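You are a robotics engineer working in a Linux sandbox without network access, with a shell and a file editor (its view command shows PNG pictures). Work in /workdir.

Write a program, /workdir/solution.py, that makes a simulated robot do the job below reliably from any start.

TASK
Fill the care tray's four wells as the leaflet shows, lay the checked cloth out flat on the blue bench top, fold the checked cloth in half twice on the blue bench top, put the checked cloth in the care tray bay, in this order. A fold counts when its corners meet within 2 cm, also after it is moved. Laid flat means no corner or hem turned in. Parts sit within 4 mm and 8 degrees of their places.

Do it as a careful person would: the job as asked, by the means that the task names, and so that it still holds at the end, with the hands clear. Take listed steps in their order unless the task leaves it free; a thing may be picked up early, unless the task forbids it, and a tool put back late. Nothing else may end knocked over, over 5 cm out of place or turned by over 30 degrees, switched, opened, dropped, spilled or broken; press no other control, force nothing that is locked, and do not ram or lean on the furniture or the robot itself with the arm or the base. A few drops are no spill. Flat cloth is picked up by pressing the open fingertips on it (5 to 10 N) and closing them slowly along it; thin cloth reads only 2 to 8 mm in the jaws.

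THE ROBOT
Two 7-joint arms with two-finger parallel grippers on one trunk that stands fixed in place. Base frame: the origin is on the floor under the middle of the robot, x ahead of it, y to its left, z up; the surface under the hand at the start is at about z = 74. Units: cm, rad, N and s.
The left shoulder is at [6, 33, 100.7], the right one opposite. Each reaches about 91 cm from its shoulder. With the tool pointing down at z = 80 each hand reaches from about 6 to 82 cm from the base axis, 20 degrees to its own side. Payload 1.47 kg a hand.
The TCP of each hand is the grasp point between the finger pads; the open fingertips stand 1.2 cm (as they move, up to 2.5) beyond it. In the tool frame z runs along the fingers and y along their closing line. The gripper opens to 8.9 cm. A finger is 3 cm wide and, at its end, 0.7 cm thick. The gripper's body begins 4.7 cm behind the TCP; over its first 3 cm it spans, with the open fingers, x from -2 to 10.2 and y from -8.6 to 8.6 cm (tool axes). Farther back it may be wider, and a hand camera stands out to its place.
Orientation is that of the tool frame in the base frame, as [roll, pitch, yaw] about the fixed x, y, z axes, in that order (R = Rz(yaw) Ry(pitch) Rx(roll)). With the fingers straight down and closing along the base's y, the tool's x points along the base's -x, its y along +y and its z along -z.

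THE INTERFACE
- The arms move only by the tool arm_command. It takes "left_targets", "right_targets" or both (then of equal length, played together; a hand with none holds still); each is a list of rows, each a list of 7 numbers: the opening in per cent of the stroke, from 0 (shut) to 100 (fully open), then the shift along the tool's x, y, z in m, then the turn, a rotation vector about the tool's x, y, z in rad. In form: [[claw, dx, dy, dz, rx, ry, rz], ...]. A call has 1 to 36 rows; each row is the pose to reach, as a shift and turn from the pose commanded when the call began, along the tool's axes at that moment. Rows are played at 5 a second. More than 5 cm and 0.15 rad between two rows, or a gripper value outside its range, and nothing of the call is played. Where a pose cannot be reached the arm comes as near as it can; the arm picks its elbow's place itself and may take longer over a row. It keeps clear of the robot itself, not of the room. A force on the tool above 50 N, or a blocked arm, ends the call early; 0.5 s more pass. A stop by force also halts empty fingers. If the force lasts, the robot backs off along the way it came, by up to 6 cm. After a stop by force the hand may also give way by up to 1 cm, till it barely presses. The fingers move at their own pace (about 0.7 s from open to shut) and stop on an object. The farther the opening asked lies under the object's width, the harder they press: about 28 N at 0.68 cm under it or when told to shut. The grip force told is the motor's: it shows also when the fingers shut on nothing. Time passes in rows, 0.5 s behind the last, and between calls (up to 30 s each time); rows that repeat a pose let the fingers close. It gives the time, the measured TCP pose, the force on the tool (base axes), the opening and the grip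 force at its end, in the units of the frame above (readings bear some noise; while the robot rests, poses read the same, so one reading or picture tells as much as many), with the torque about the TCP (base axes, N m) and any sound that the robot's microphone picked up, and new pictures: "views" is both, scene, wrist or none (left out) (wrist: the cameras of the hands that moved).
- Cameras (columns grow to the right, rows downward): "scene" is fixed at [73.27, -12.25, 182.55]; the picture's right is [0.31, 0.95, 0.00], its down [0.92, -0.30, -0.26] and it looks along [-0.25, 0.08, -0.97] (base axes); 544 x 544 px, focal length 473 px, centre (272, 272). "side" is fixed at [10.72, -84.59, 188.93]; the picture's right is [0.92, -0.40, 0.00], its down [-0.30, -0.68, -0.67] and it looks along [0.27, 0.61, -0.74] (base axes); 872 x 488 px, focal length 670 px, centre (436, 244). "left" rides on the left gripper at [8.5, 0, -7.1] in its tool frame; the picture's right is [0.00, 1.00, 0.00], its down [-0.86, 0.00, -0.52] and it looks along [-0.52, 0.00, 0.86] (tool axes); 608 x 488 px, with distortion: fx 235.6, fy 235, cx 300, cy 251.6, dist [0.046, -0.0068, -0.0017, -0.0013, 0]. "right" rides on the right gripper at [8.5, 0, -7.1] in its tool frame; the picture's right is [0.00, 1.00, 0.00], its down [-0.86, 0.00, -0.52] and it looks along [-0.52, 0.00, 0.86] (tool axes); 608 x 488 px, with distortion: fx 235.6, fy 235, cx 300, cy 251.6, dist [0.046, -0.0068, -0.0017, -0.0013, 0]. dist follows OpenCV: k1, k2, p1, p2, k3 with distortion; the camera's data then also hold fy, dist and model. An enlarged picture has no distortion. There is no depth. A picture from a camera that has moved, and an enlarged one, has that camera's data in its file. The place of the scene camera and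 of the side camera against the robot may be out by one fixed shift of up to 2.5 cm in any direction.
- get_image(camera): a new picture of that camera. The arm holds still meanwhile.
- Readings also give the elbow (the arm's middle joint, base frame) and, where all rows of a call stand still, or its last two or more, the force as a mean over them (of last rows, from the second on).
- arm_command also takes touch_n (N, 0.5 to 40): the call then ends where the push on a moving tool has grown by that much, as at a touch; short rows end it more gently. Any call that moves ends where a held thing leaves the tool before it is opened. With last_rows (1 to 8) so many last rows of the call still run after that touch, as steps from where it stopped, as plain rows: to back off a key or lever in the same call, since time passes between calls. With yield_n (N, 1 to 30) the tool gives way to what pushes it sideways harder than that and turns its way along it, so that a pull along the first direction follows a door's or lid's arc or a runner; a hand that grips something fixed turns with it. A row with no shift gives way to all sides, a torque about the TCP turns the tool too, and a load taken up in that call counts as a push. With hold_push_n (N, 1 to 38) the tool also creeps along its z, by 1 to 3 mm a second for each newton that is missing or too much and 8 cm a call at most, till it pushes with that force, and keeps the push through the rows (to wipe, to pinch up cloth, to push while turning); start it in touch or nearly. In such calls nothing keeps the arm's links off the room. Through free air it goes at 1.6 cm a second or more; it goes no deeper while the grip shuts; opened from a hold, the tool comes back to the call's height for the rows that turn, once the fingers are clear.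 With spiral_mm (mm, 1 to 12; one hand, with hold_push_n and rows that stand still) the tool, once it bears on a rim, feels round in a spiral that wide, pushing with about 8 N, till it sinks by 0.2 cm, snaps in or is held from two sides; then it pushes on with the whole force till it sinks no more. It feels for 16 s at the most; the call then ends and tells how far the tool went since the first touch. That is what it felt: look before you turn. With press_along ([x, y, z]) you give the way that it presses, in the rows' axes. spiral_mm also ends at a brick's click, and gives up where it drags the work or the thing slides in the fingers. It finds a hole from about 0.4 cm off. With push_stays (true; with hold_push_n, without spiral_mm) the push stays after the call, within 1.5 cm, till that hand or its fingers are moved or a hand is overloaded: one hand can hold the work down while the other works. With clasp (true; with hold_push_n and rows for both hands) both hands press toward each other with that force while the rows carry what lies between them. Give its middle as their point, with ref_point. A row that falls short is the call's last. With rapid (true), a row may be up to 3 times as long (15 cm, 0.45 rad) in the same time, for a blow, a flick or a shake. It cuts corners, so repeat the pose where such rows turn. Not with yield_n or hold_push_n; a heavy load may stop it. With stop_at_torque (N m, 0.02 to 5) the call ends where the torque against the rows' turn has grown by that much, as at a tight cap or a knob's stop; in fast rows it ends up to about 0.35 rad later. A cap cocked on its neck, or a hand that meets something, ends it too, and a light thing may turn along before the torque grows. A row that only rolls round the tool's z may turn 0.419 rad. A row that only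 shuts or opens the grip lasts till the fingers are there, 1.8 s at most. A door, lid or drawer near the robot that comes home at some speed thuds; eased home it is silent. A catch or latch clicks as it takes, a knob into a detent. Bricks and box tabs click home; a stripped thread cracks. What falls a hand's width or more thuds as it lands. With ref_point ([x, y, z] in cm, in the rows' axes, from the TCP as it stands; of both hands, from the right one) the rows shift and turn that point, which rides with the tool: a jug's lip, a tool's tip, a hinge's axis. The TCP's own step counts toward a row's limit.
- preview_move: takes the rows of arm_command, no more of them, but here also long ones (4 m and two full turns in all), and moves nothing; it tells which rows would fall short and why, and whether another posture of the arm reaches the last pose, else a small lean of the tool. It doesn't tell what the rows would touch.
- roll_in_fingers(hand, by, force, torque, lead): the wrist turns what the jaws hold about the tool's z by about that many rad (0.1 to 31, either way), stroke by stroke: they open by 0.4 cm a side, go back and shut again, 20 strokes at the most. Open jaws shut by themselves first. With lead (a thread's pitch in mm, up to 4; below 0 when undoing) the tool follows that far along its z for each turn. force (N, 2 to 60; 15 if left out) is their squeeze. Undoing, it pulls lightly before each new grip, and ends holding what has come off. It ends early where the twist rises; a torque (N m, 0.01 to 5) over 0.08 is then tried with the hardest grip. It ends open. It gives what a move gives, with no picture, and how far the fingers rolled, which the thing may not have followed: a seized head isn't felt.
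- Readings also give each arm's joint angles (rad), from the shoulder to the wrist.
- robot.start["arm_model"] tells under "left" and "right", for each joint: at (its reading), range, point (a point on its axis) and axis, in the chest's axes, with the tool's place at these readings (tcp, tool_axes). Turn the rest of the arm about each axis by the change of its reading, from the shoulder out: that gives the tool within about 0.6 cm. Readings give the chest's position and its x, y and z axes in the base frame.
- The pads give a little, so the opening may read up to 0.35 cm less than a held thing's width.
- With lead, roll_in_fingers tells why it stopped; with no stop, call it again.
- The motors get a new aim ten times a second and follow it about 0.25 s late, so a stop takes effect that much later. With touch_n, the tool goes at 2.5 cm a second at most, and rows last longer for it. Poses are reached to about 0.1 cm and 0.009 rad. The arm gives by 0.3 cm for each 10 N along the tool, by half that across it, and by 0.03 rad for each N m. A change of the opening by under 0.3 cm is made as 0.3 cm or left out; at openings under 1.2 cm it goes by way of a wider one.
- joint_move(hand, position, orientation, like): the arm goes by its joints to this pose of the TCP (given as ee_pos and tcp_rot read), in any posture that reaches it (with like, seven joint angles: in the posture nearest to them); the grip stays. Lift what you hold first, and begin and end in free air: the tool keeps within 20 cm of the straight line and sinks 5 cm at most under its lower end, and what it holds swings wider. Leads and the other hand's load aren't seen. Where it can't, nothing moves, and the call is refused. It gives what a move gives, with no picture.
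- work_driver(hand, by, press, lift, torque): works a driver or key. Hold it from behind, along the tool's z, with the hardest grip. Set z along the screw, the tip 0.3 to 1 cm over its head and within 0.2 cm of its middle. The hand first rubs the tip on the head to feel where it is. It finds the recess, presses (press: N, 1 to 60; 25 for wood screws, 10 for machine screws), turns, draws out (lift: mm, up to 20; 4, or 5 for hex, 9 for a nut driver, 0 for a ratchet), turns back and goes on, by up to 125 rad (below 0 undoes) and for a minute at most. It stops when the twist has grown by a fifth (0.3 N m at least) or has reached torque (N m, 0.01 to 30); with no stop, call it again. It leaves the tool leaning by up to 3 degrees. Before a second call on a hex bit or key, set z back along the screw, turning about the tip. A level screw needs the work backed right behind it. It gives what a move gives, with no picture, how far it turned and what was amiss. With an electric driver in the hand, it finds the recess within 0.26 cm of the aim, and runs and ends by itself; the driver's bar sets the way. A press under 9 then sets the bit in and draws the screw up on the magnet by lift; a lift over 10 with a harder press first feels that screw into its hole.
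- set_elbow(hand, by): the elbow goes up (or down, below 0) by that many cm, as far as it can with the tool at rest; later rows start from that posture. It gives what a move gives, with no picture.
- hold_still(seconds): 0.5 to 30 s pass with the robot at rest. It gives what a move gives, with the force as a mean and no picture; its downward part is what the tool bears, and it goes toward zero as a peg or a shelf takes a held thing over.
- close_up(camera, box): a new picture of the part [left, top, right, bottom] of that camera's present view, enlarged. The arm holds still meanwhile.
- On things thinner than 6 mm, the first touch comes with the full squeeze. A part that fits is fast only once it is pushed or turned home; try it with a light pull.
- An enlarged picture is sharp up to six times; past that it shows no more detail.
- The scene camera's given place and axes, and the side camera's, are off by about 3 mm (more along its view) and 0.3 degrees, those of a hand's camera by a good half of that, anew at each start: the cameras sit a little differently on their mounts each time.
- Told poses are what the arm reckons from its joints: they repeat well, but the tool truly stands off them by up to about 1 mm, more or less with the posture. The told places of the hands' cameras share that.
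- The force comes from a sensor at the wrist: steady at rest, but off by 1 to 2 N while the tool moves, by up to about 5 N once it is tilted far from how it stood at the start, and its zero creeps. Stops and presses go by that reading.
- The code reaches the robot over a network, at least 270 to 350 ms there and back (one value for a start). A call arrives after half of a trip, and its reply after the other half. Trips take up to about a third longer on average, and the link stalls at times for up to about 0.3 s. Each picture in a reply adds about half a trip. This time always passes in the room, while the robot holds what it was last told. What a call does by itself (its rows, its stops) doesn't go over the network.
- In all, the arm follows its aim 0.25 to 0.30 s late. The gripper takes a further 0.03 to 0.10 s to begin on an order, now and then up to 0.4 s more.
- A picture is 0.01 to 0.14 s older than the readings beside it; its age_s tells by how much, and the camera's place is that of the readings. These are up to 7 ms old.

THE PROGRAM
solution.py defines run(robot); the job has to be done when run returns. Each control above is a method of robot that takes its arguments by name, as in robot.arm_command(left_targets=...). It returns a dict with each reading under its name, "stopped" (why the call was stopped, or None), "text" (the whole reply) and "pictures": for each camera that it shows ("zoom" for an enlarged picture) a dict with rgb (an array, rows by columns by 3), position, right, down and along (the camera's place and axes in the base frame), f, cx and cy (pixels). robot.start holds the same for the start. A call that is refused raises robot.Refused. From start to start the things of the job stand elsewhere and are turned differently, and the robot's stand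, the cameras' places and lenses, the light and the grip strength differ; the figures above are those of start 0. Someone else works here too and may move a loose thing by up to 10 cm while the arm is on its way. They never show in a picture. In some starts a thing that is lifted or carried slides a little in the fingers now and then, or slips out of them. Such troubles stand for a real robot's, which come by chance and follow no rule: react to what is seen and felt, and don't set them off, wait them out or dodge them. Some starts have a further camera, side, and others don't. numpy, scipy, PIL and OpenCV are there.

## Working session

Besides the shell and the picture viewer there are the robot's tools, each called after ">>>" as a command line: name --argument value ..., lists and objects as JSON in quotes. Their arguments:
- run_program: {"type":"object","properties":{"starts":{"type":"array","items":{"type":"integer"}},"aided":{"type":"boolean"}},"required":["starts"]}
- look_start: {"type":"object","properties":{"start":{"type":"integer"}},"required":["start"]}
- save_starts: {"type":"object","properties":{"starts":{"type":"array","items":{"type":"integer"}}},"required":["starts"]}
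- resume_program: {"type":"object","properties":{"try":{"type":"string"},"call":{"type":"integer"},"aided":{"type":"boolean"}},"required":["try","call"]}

Start 0 reads:
t: 0.0
left_ee_pos: [43.32, 16.34, 105.52]
left_tcp_rot: [-3.142, 0.0, 3.141]
left_force: [0.0, 0.0, 0.0]
left_wrist_torque: [0.0, 0.0, 0.0]
left_opening: 8.88
left_finger_force: 0.1
left_joint angles: [0.695, -0.248, -0.243, 2.039, -0.061, 1.344, -2.669]
left_elbow: [5.09, 35.41, 130.4]
right_ee_pos: [43.33, -16.37, 104.35]
right_tcp_rot: [3.141, 0.0, -3.141]
right_force: [0.0, 0.0, 0.0]
right_wrist_torque: [0.0, 0.0, 0.0]
right_opening: 8.88
right_finger_force: 0.0
right_joint angles: [1.445, -0.398, -0.862, 2.061, -0.307, 1.358, -2.452]
right_elbow: [8.91, -41.7, 128.98]
chest position: [-0.0, -0.0, 100.69]
chest axes: [[1.0, -0.0002, 0.0], [0.0002, 1.0, 0.0], [0.0, 0.0, 1.0]]
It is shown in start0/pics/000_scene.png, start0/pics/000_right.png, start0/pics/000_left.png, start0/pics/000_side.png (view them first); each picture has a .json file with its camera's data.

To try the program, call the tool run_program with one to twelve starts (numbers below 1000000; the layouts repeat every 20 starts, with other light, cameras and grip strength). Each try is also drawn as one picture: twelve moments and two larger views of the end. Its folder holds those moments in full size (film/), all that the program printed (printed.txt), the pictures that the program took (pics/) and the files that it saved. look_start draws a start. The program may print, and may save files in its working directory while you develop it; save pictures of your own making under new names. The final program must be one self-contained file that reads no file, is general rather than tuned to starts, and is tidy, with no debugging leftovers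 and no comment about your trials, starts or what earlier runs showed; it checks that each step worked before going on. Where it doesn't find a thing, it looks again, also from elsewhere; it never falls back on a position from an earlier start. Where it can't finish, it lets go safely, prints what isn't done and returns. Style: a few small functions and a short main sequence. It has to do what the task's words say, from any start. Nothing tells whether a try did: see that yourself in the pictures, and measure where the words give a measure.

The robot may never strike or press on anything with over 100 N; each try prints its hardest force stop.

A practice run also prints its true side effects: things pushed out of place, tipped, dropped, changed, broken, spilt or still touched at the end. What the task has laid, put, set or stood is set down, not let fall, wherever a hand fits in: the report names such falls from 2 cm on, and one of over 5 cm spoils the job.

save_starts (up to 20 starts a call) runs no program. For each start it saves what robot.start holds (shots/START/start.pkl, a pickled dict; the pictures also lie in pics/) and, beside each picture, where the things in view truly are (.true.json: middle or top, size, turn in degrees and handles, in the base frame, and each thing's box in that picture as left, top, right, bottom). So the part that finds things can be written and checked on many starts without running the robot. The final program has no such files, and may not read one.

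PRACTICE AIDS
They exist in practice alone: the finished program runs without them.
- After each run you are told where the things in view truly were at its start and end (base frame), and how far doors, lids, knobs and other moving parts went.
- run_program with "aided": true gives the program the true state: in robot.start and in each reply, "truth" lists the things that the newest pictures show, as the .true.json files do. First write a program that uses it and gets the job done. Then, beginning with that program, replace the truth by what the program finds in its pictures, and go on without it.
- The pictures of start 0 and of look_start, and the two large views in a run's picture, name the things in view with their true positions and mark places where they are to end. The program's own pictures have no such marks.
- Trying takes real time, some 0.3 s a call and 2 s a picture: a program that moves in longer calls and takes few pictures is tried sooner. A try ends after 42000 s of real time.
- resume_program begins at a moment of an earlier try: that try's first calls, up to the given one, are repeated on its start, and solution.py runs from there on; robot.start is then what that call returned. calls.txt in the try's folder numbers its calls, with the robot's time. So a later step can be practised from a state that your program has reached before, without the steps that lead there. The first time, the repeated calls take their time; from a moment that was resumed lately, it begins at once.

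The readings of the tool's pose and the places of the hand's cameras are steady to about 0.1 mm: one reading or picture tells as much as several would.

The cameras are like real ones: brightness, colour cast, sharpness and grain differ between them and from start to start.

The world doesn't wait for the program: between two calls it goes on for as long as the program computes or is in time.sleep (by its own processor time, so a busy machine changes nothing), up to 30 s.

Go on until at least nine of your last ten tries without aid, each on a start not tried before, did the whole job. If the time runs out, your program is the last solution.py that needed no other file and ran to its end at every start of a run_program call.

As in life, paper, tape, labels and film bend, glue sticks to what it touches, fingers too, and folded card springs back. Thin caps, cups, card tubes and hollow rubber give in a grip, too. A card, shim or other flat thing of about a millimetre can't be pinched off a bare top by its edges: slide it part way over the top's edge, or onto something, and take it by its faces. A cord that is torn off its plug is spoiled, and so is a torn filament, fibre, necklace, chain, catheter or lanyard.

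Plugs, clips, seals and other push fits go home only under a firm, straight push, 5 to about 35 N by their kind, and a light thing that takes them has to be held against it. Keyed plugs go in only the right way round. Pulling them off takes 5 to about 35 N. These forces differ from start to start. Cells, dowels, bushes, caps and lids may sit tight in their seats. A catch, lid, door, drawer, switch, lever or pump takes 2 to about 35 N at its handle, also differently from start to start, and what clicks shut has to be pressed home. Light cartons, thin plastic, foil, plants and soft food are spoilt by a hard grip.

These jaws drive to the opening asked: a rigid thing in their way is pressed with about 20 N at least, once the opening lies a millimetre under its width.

```bash
cd /workdir; ls -laR . | head -50; cat start0/pics/*.json; nproc; free -g; python3 -c "import numpy, scipy, cv2, PIL; print(numpy.__version__, scipy.__version__, cv2.__version__, PIL.__version__)"
```

```text
.:
total 16
drwxr-xr-x  4 agent agent 4096 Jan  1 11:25 .
drwxr-xr-x 22 root  root  4096 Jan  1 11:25 ..
drwxr-xr-x  2 agent agent 4096 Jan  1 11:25 pics
drwxr-xr-x  3 agent agent 4096 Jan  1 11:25 start0

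./pics:
total 8
drwxr-xr-x 2 agent agent 4096 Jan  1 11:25 .
drwxr-xr-x 4 agent agent 4096 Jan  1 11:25 ..

./start0:
total 12
drwxr-xr-x 3 agent agent 4096 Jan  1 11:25 .
drwxr-xr-x 4 agent agent 4096 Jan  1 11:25 ..
drwxr-xr-x 2 agent agent 4096 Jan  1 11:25 pics

./start0/pics:
total 2016
drwxr-xr-x 2 agent agent   4096 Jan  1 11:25 .
drwxr-xr-x 3 agent agent   4096 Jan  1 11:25 ..
-rw-r--r-- 1 agent agent    272 Jan  1  1970 000_left.json
-rw-r--r-- 1 agent agent 422221 Jan  1  1970 000_left.png
-rw-r--r-- 1 agent agent    272 Jan  1  1970 000_right.json
-rw-r--r-- 1 agent agent 380593 Jan  1  1970 000_right.png
-rw-r--r-- 1 agent agent    195 Jan  1  1970 000_scene.json
-rw-r--r-- 1 agent agent 483971 Jan  1  1970 000_scene.png
-rw-r--r-- 1 agent agent    196 Jan  1  1970 000_side.json
-rw-r--r-- 1 agent agent 741486 Jan  1  1970 000_side.png
{"position": [34.78, 16.37, 112.58], "right": [-0.0004, 1.0, 0.0008], "down": [0.8553, -0.0001, 0.5181], "along": [0.5181, 0.0008, -0.8553], "f": 235.6, "cx": 300.0, "cy": 251.6, "fy": 235.0, "dist": [0.046, -0.0068, -0.0017, -0.0013, 0], "model": "radial", "age_s": 0.09}{"position": [34.8, -16.32, 111.28], "right": [0.0002, 1.0, 0.0012], "down": [0.8552, -0.0009, 0.5183], "along": [0.5183, 0.0009, -0.8552], "f": 235.6, "cx": 300.0, "cy": 251.6, "fy": 235.0, "dist": [0.046, -0.0068, -0.0017, -0.0013, 0], "model": "radial", "age_s": 0.076}{"position": [73.27, -12.25, 182.55], "right": [0.3061, 0.952, 0.0], "down": [0.9195, -0.2957, -0.2589], "along": [-0.2465, 0.0793, -0.9659], "f": 473.1, "cx": 272.0, "cy": 272.0, "age_s": 0.109}{"position": [10.72, -84.59, 188.93], "right": [0.9155, -0.4023, 0.0], "down": [-0.2996, -0.6818, -0.6674], "along": [0.2685, 0.611, -0.7447], "f": 670.4, "cx": 436.0, "cy": 244.0, "age_s": 0.083}2
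               total        used        free      shared  buff/cache   available
Mem:               3           0           3           0           0           3
Swap:              0           0           0
2.3.5 1.16.1 4.12.0 12.3.0
```

View /workdir/start0/pics/000_scene.png

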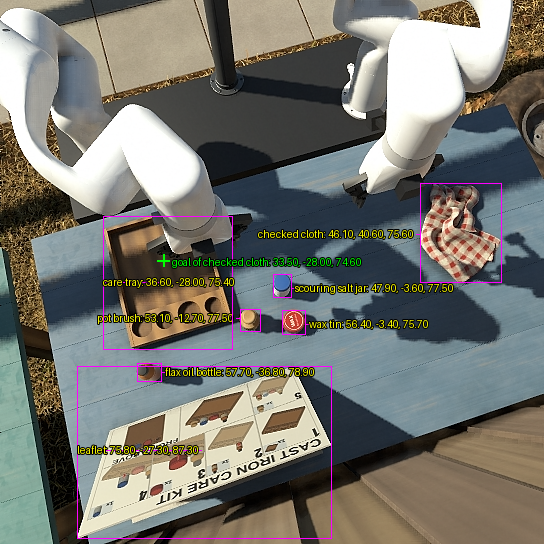

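View /workdir/start0/pics/000_right.png

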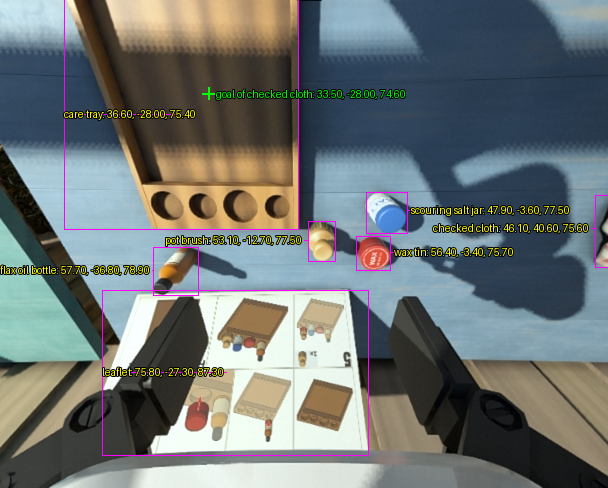

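View /workdir/start0/pics/000_left.png

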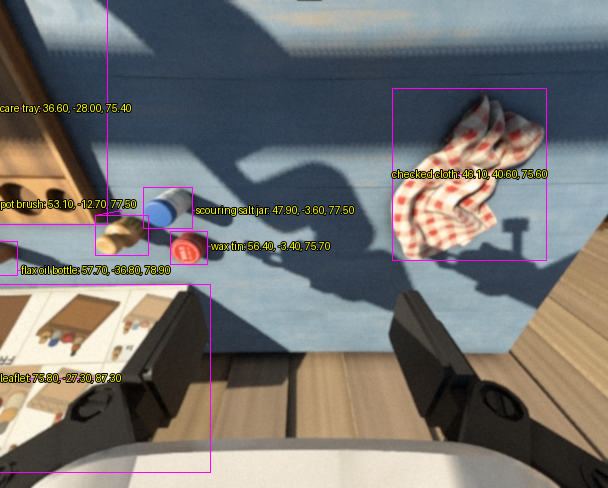

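View /workdir/start0/pics/000_side.png

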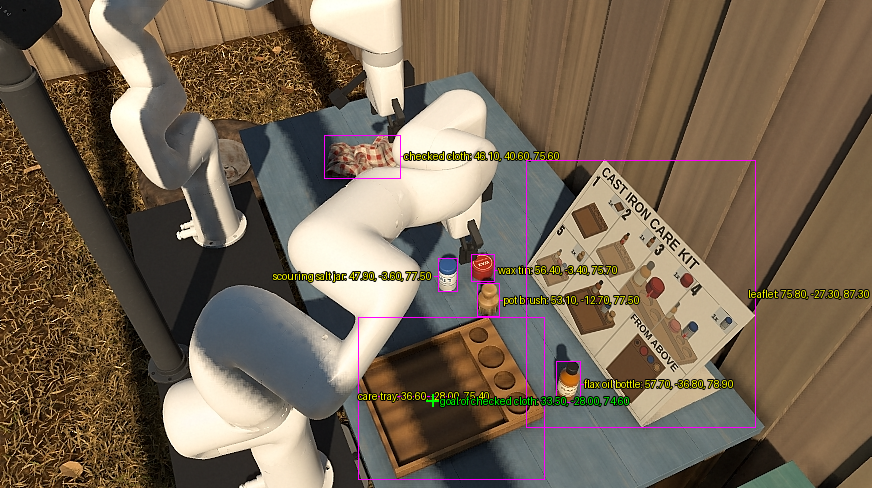

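>>> save_starts --starts '[0,1,2,3,4,5,6,7,8,9,10,11,12,13,14,15,16,17,18,19]'

```text
shots/0: start.pkl, pics/000_scene.true.json, pics/000_right.true.json, pics/000_left.true.json, pics/000_side.true.json
shots/1: start.pkl, pics/000_scene.true.json, pics/000_right.true.json, pics/000_left.true.json, pics/000_side.true.json
shots/2: start.pkl, pics/000_scene.true.json, pics/000_right.true.json, pics/000_left.true.json, pics/000_side.true.json
shots/3: start.pkl, pics/000_scene.true.json, pics/000_right.true.json, pics/000_left.true.json, pics/000_side.true.json
shots/4: start.pkl, pics/000_scene.true.json, pics/000_right.true.json, pics/000_left.true.json, pics/000_side.true.json
shots/5: start.pkl, pics/000_scene.true.json, pics/000_right.true.json, pics/000_left.true.json, pics/000_side.true.json
shots/6: start.pkl, pics/000_scene.true.json, pics/000_right.true.json, pics/000_left.true.json, pics/000_side.true.json
shots/7: start.pkl, pics/000_scene.true.json, pics/000_right.true.json, pics/000_left.true.json, pics/000_side.true.json
shots/8: start.pkl, pics/000_scene.true.json, pics/000_right.true.json, pics/000_left.true.json, pics/000_side.true.json
shots/9: start.pkl, pics/000_scene.true.json, pics/000_right.true.json, pics/000_left.true.json, pics/000_side.true.json
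shots/10: start.pkl, pics/000_scene.true.json, pics/000_right.true.json, pics/000_left.true.json, pics/000_side.true.json
shots/11: start.pkl, pics/000_scene.true.json, pics/000_right.true.json, pics/000_left.true.json, pics/000_side.true.json
shots/12: start.pkl, pics/000_scene.true.json, pics/000_right.true.json, pics/000_left.true.json, pics/000_side.true.json
shots/13: start.pkl, pics/000_scene.true.json, pics/000_right.true.json, pics/000_left.true.json, pics/000_side.true.json
shots/14: start.pkl, pics/000_scene.true.json, pics/000_right.true.json, pics/000_left.true.json, pics/000_side.true.json
shots/15: start.pkl, pics/000_scene.true.json, pics/000_right.true.json, pics/000_left.true.json, pics/000_side.true.json
shots/16: start.pkl, pics/000_scene.true.json, pics/000_right.true.json, pics/000_left.true.json, pics/000_side.true.json
shots/17: start.pkl, pics/000_scene.true.json, pics/000_right.true.json, pics/000_left.true.json, pics/000_side.true.json
shots/18: start.pkl, pics/000_scene.true.json, pics/000_right.true.json, pics/000_left.true.json, pics/000_side.true.json
shots/19: start.pkl, pics/000_scene.true.json, pics/000_right.true.json, pics/000_left.true.json, pics/000_side.true.json
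```

```bash
cd /workdir; ls shots/*/pics | head -40; cat shots/0/pics/000_scene.true.json; echo; python3 -c "
import pickle
d=pickle.load(open('shots/0/start.pkl','rb'))
for k,v in d.items():
    if k=='pictures':
        for c,p in v.items():
            print(c,{a:(b.shape if a=='rgb' else b) for a,b in p.items()})
    else: print(k,repr(v))
"
```

```text
shots/0/pics:
000_left.json
000_left.png
000_left.true.json
000_right.json
000_right.png
000_right.true.json
000_scene.json
000_scene.png
000_scene.true.json
000_side.json
000_side.png
000_side.true.json

shots/1/pics:
000_left.json
000_left.png
000_left.true.json
000_right.json
000_right.png
000_right.true.json
000_scene.json
000_scene.png
000_scene.true.json
000_side.json
000_side.png
000_side.true.json

shots/10/pics:
000_left.json
000_left.png
000_left.true.json
000_right.json
000_right.png
000_right.true.json
000_scene.json
000_scene.png
000_scene.true.json
000_side.json
000_side.png
{"time_s": 0.0, "things": [{"name": "flax oil bottle", "centre": [57.7, -36.8, 78.9], "size": [3.6, 3.6, 9.9], "yaw": -12.0, "tilt": 0, "foot_top_z": [74.0, 83.9], "box": [137, 363, 161, 381]}, {"name": "wax tin", "centre": [56.4, -3.4, 75.7], "size": [5.0, 5.0, 3.4], "yaw": 177.0, "tilt": 0, "foot_top_z": [74.0, 77.4], "box": [282, 310, 305, 334]}, {"name": "scouring salt jar", "centre": [47.9, -3.6, 77.5], "size": [3.9, 3.9, 7.0], "yaw": -53.0, "tilt": 0, "foot_top_z": [74.0, 81.0], "box": [273, 274, 291, 297]}, {"name": "pot brush", "centre": [53.1, -12.7, 77.5], "size": [4.4, 4.4, 7.1], "yaw": 180.0, "tilt": 0, "foot_top_z": [74.0, 81.1], "box": [240, 309, 260, 331]}, {"name": "checked cloth", "centre": [46.1, 40.6, 75.6], "corners": [[59.0, 38.7, 75.5], [39.5, 49.8, 75.1], [33.6, 39.7, 74.9], [52.3, 32.2, 77.3]], "top_z": 80.7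, "own_corners": [[41.1, 45.5, 74.1], [33.6, 39.7, 74.9], [54.0, 40.8, 74.1], [52.5, 50.4, 74.1]], "lies_open": 0.29, "box": [420, 183, 501, 282]}, {"name": "blue bench top", "top": [53.0, 5.0, 74.0], "size": [124.0, 69.0], "yaw": -90.0}, {"name": "care tray bay", "top": [33.5, -28.0, 74.6], "size": [21.5, 21.5], "yaw": -90.0}, {"name": "care tray", "centre": [36.6, -28.0, 75.4], "size": [23.1, 29.2, 2.8], "yaw": -90.0, "tilt": 0, "foot_top_z": [74.0, 76.8], "box": [103, 216, 232, 349]}, {"name": "leaflet", "centre": [75.8, -27.3, 87.3], "size": [42.0, 19.3, 26.5], "yaw": -89.0, "tilt": 0, "foot_top_z": [74.0, 100.5], "box": [77, 366, 331, 538]}]}
stopped None
text 't: 0.0\nleft_ee_pos: [43.32, 16.34, 105.52]\nleft_tcp_rot: [-3.142, 0.0, 3.141]\nleft_force: [0.0, 0.0, 0.0]\nleft_wrist_torque: [0.0, 0.0, 0.0]\nleft_opening: 8.88\nleft_finger_force: 0.1\nleft_joint angles: [0.695, -0.248, -0.243, 2.039, -0.061, 1.344, -2.669]\nleft_elbow: [5.09, 35.41, 130.4]\nright_ee_pos: [43.33, -16.37, 104.35]\nright_tcp_rot: [3.141, 0.0, -3.141]\nright_force: [0.0, 0.0, 0.0]\nright_wrist_torque: [0.0, 0.0, 0.0]\nright_opening: 8.88\nright_finger_force: 0.0\nright_joint angles: [1.445, -0.398, -0.862, 2.061, -0.307, 1.358, -2.452]\nright_elbow: [8.91, -41.7, 128.98]\nchest position: [-0.0, -0.0, 100.69]\nchest axes: [[1.0, -0.0002, 0.0], [0.0002, 1.0, 0.0], [0.0, 0.0, 1.0]]'
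t 0.0
left_ee_pos [43.32, 16.34, 105.52]
left_tcp_rot [-3.142, 0.0, 3.141]
left_force [0.0, 0.0, 0.0]
left_wrist_torque [0.0, 0.0, 0.0]
left_opening 8.88
left_finger_force 0.1
left_joint angles [0.695, -0.248, -0.243, 2.039, -0.061, 1.344, -2.669]
left_elbow [5.09, 35.41, 130.4]
right_ee_pos [43.33, -16.37, 104.35]
right_tcp_rot [3.141, 0.0, -3.141]
right_force [0.0, 0.0, 0.0]
right_wrist_torque [0.0, 0.0, 0.0]
right_opening 8.88
right_finger_force 0.0
right_joint angles [1.445, -0.398, -0.862, 2.061, -0.307, 1.358, -2.452]
right_elbow [8.91, -41.7, 128.98]
chest position [-0.0, -0.0, 100.69]
chest axes [[1.0, -0.0002, 0.0], [0.0002, 1.0, 0.0], [0.0, 0.0, 1.0]]
scene {'position': array([ 73.27, -12.25, 182.55]), 'right': array([0.3061, 0.952 , 0.    ]), 'down': array([ 0.9195, -0.2957, -0.2589]), 'along': array([-0.2465,  0.0793, -0.9659]), 'f': 473.1, 'cx': 272.0, 'cy': 272.0, 'age_s': 0.109, 'rgb': (544, 544, 3)}
right {'position': array([ 34.8 , -16.32, 111.28]), 'right': array([2.0e-04, 1.0e+00, 1.2e-03]), 'down': array([ 0.8552, -0.0009,  0.5183]), 'along': array([ 0.5183,  0.0009, -0.8552]), 'f': 235.6, 'cx': 300.0, 'cy': 251.6, 'fy': 235.0, 'dist': array([ 0.046 , -0.0068, -0.0017, -0.0013,  0.    ]), 'model': 'radial', 'age_s': 0.076, 'rgb': (488, 608, 3)}
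left {'position': array([ 34.78,  16.37, 112.58]), 'right': array([-4.e-04,  1.e+00,  8.e-04]), 'down': array([ 8.553e-01, -1.000e-04,  5.181e-01]), 'along': array([ 5.181e-01,  8.000e-04, -8.553e-01]), 'f': 235.6, 'cx': 300.0, 'cy': 251.6, 'fy': 235.0, 'dist': array([ 0.046 , -0.0068, -0.0017, -0.0013,  0.    ]), 'model': 'radial', 'age_s': 0.09, 'rgb': (488, 608, 3)}
side {'position': array([ 10.72, -84.59, 188.93]), 'right': array([ 0.9155, -0.4023,  0.    ]), 'down': array([-0.2996, -0.6818, -0.6674]), 'along': array([ 0.2685,  0.611 , -0.7447]), 'f': 670.4, 'cx': 436.0, 'cy': 244.0, 'age_s': 0.083, 'rgb': (488, 872, 3)}
arm_model {'left': {'at': [0.69551, -0.24819, -0.24295, 2.03872, -0.06091, 1.34425, -2.66826], 'range': [[-3.05433, 3.05433], [-2.02458, 2.05949], [-3.05433, 3.05433], [-0.05236, 3.15905], [-3.05433, 3.05433], [-1.65806, 3.10669], [-3.05433, 3.05433]], 'point': [[6.0, 33.0, 0.0], [6.0, 33.0, 0.0], [0.47, 37.61, 28.4], [5.07, 35.42, 29.65], [36.54, 19.83, 29.51], [36.54, 19.83, 29.51], [43.31, 16.36, 19.81]], 'axis': [[0.0, 0.0, -1.0], [0.6408, 0.7677, 0.0], [0.1886, -0.1574, -0.9694], [0.443, 0.8946, -0.0591], [-0.8673, 0.4443, 0.2244], [0.456, 0.89, 0.0002], [-0.0002, -0.0001, 1.0]], 'slides': [False, False, False, False, False, False, False], 'tcp': [43.31, 16.36, 4.83], 'tool_axes': [[-1.0, 0.0001, -0.0002], [0.0001, 1.0, 0.0001], [0.0002, 0.0001, -1.0]]}, 'right': {'at': [1.44443, -0.39863, -0.86272, 2.06106, -0.30683, 1.35734, -2.45201], 'range': [[-3.05433, 3.05433], [-2.02458, 2.05949], [-3.05433, 3.05433], [-0.05236, 3.15905], [-3.05433, 3.05433], [-1.65806, 3.10669], [-3.05433, 3.05433]], 'point': [[6.0, -33.0, 0.0], [6.0, -33.0, 0.0], [4.57, -44.28, 27.0], [8.92, -41.66, 28.33], [37.45, -21.19, 28.31], [37.45, -21.19, 28.31], [43.32, -16.35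, 18.62]], 'axis': [[0.0, 0.0, 1.0], [-0.992, 0.126, 0.0], [-0.0489, -0.385, 0.9216], [-0.557, 0.7764, 0.2948], [0.7544, 0.6215, -0.2113], [-0.6359, 0.7718, -0.0005], [0.0007, 0.0, -1.0]], 'slides': [False, False, False, False, False, False, False], 'tcp': [43.33, -16.35, 3.64], 'tool_axes': [[-1.0, 0.0004, -0.0007], [0.0004, 1.0, 0.0], [0.0007, 0.0, -1.0]]}}
```

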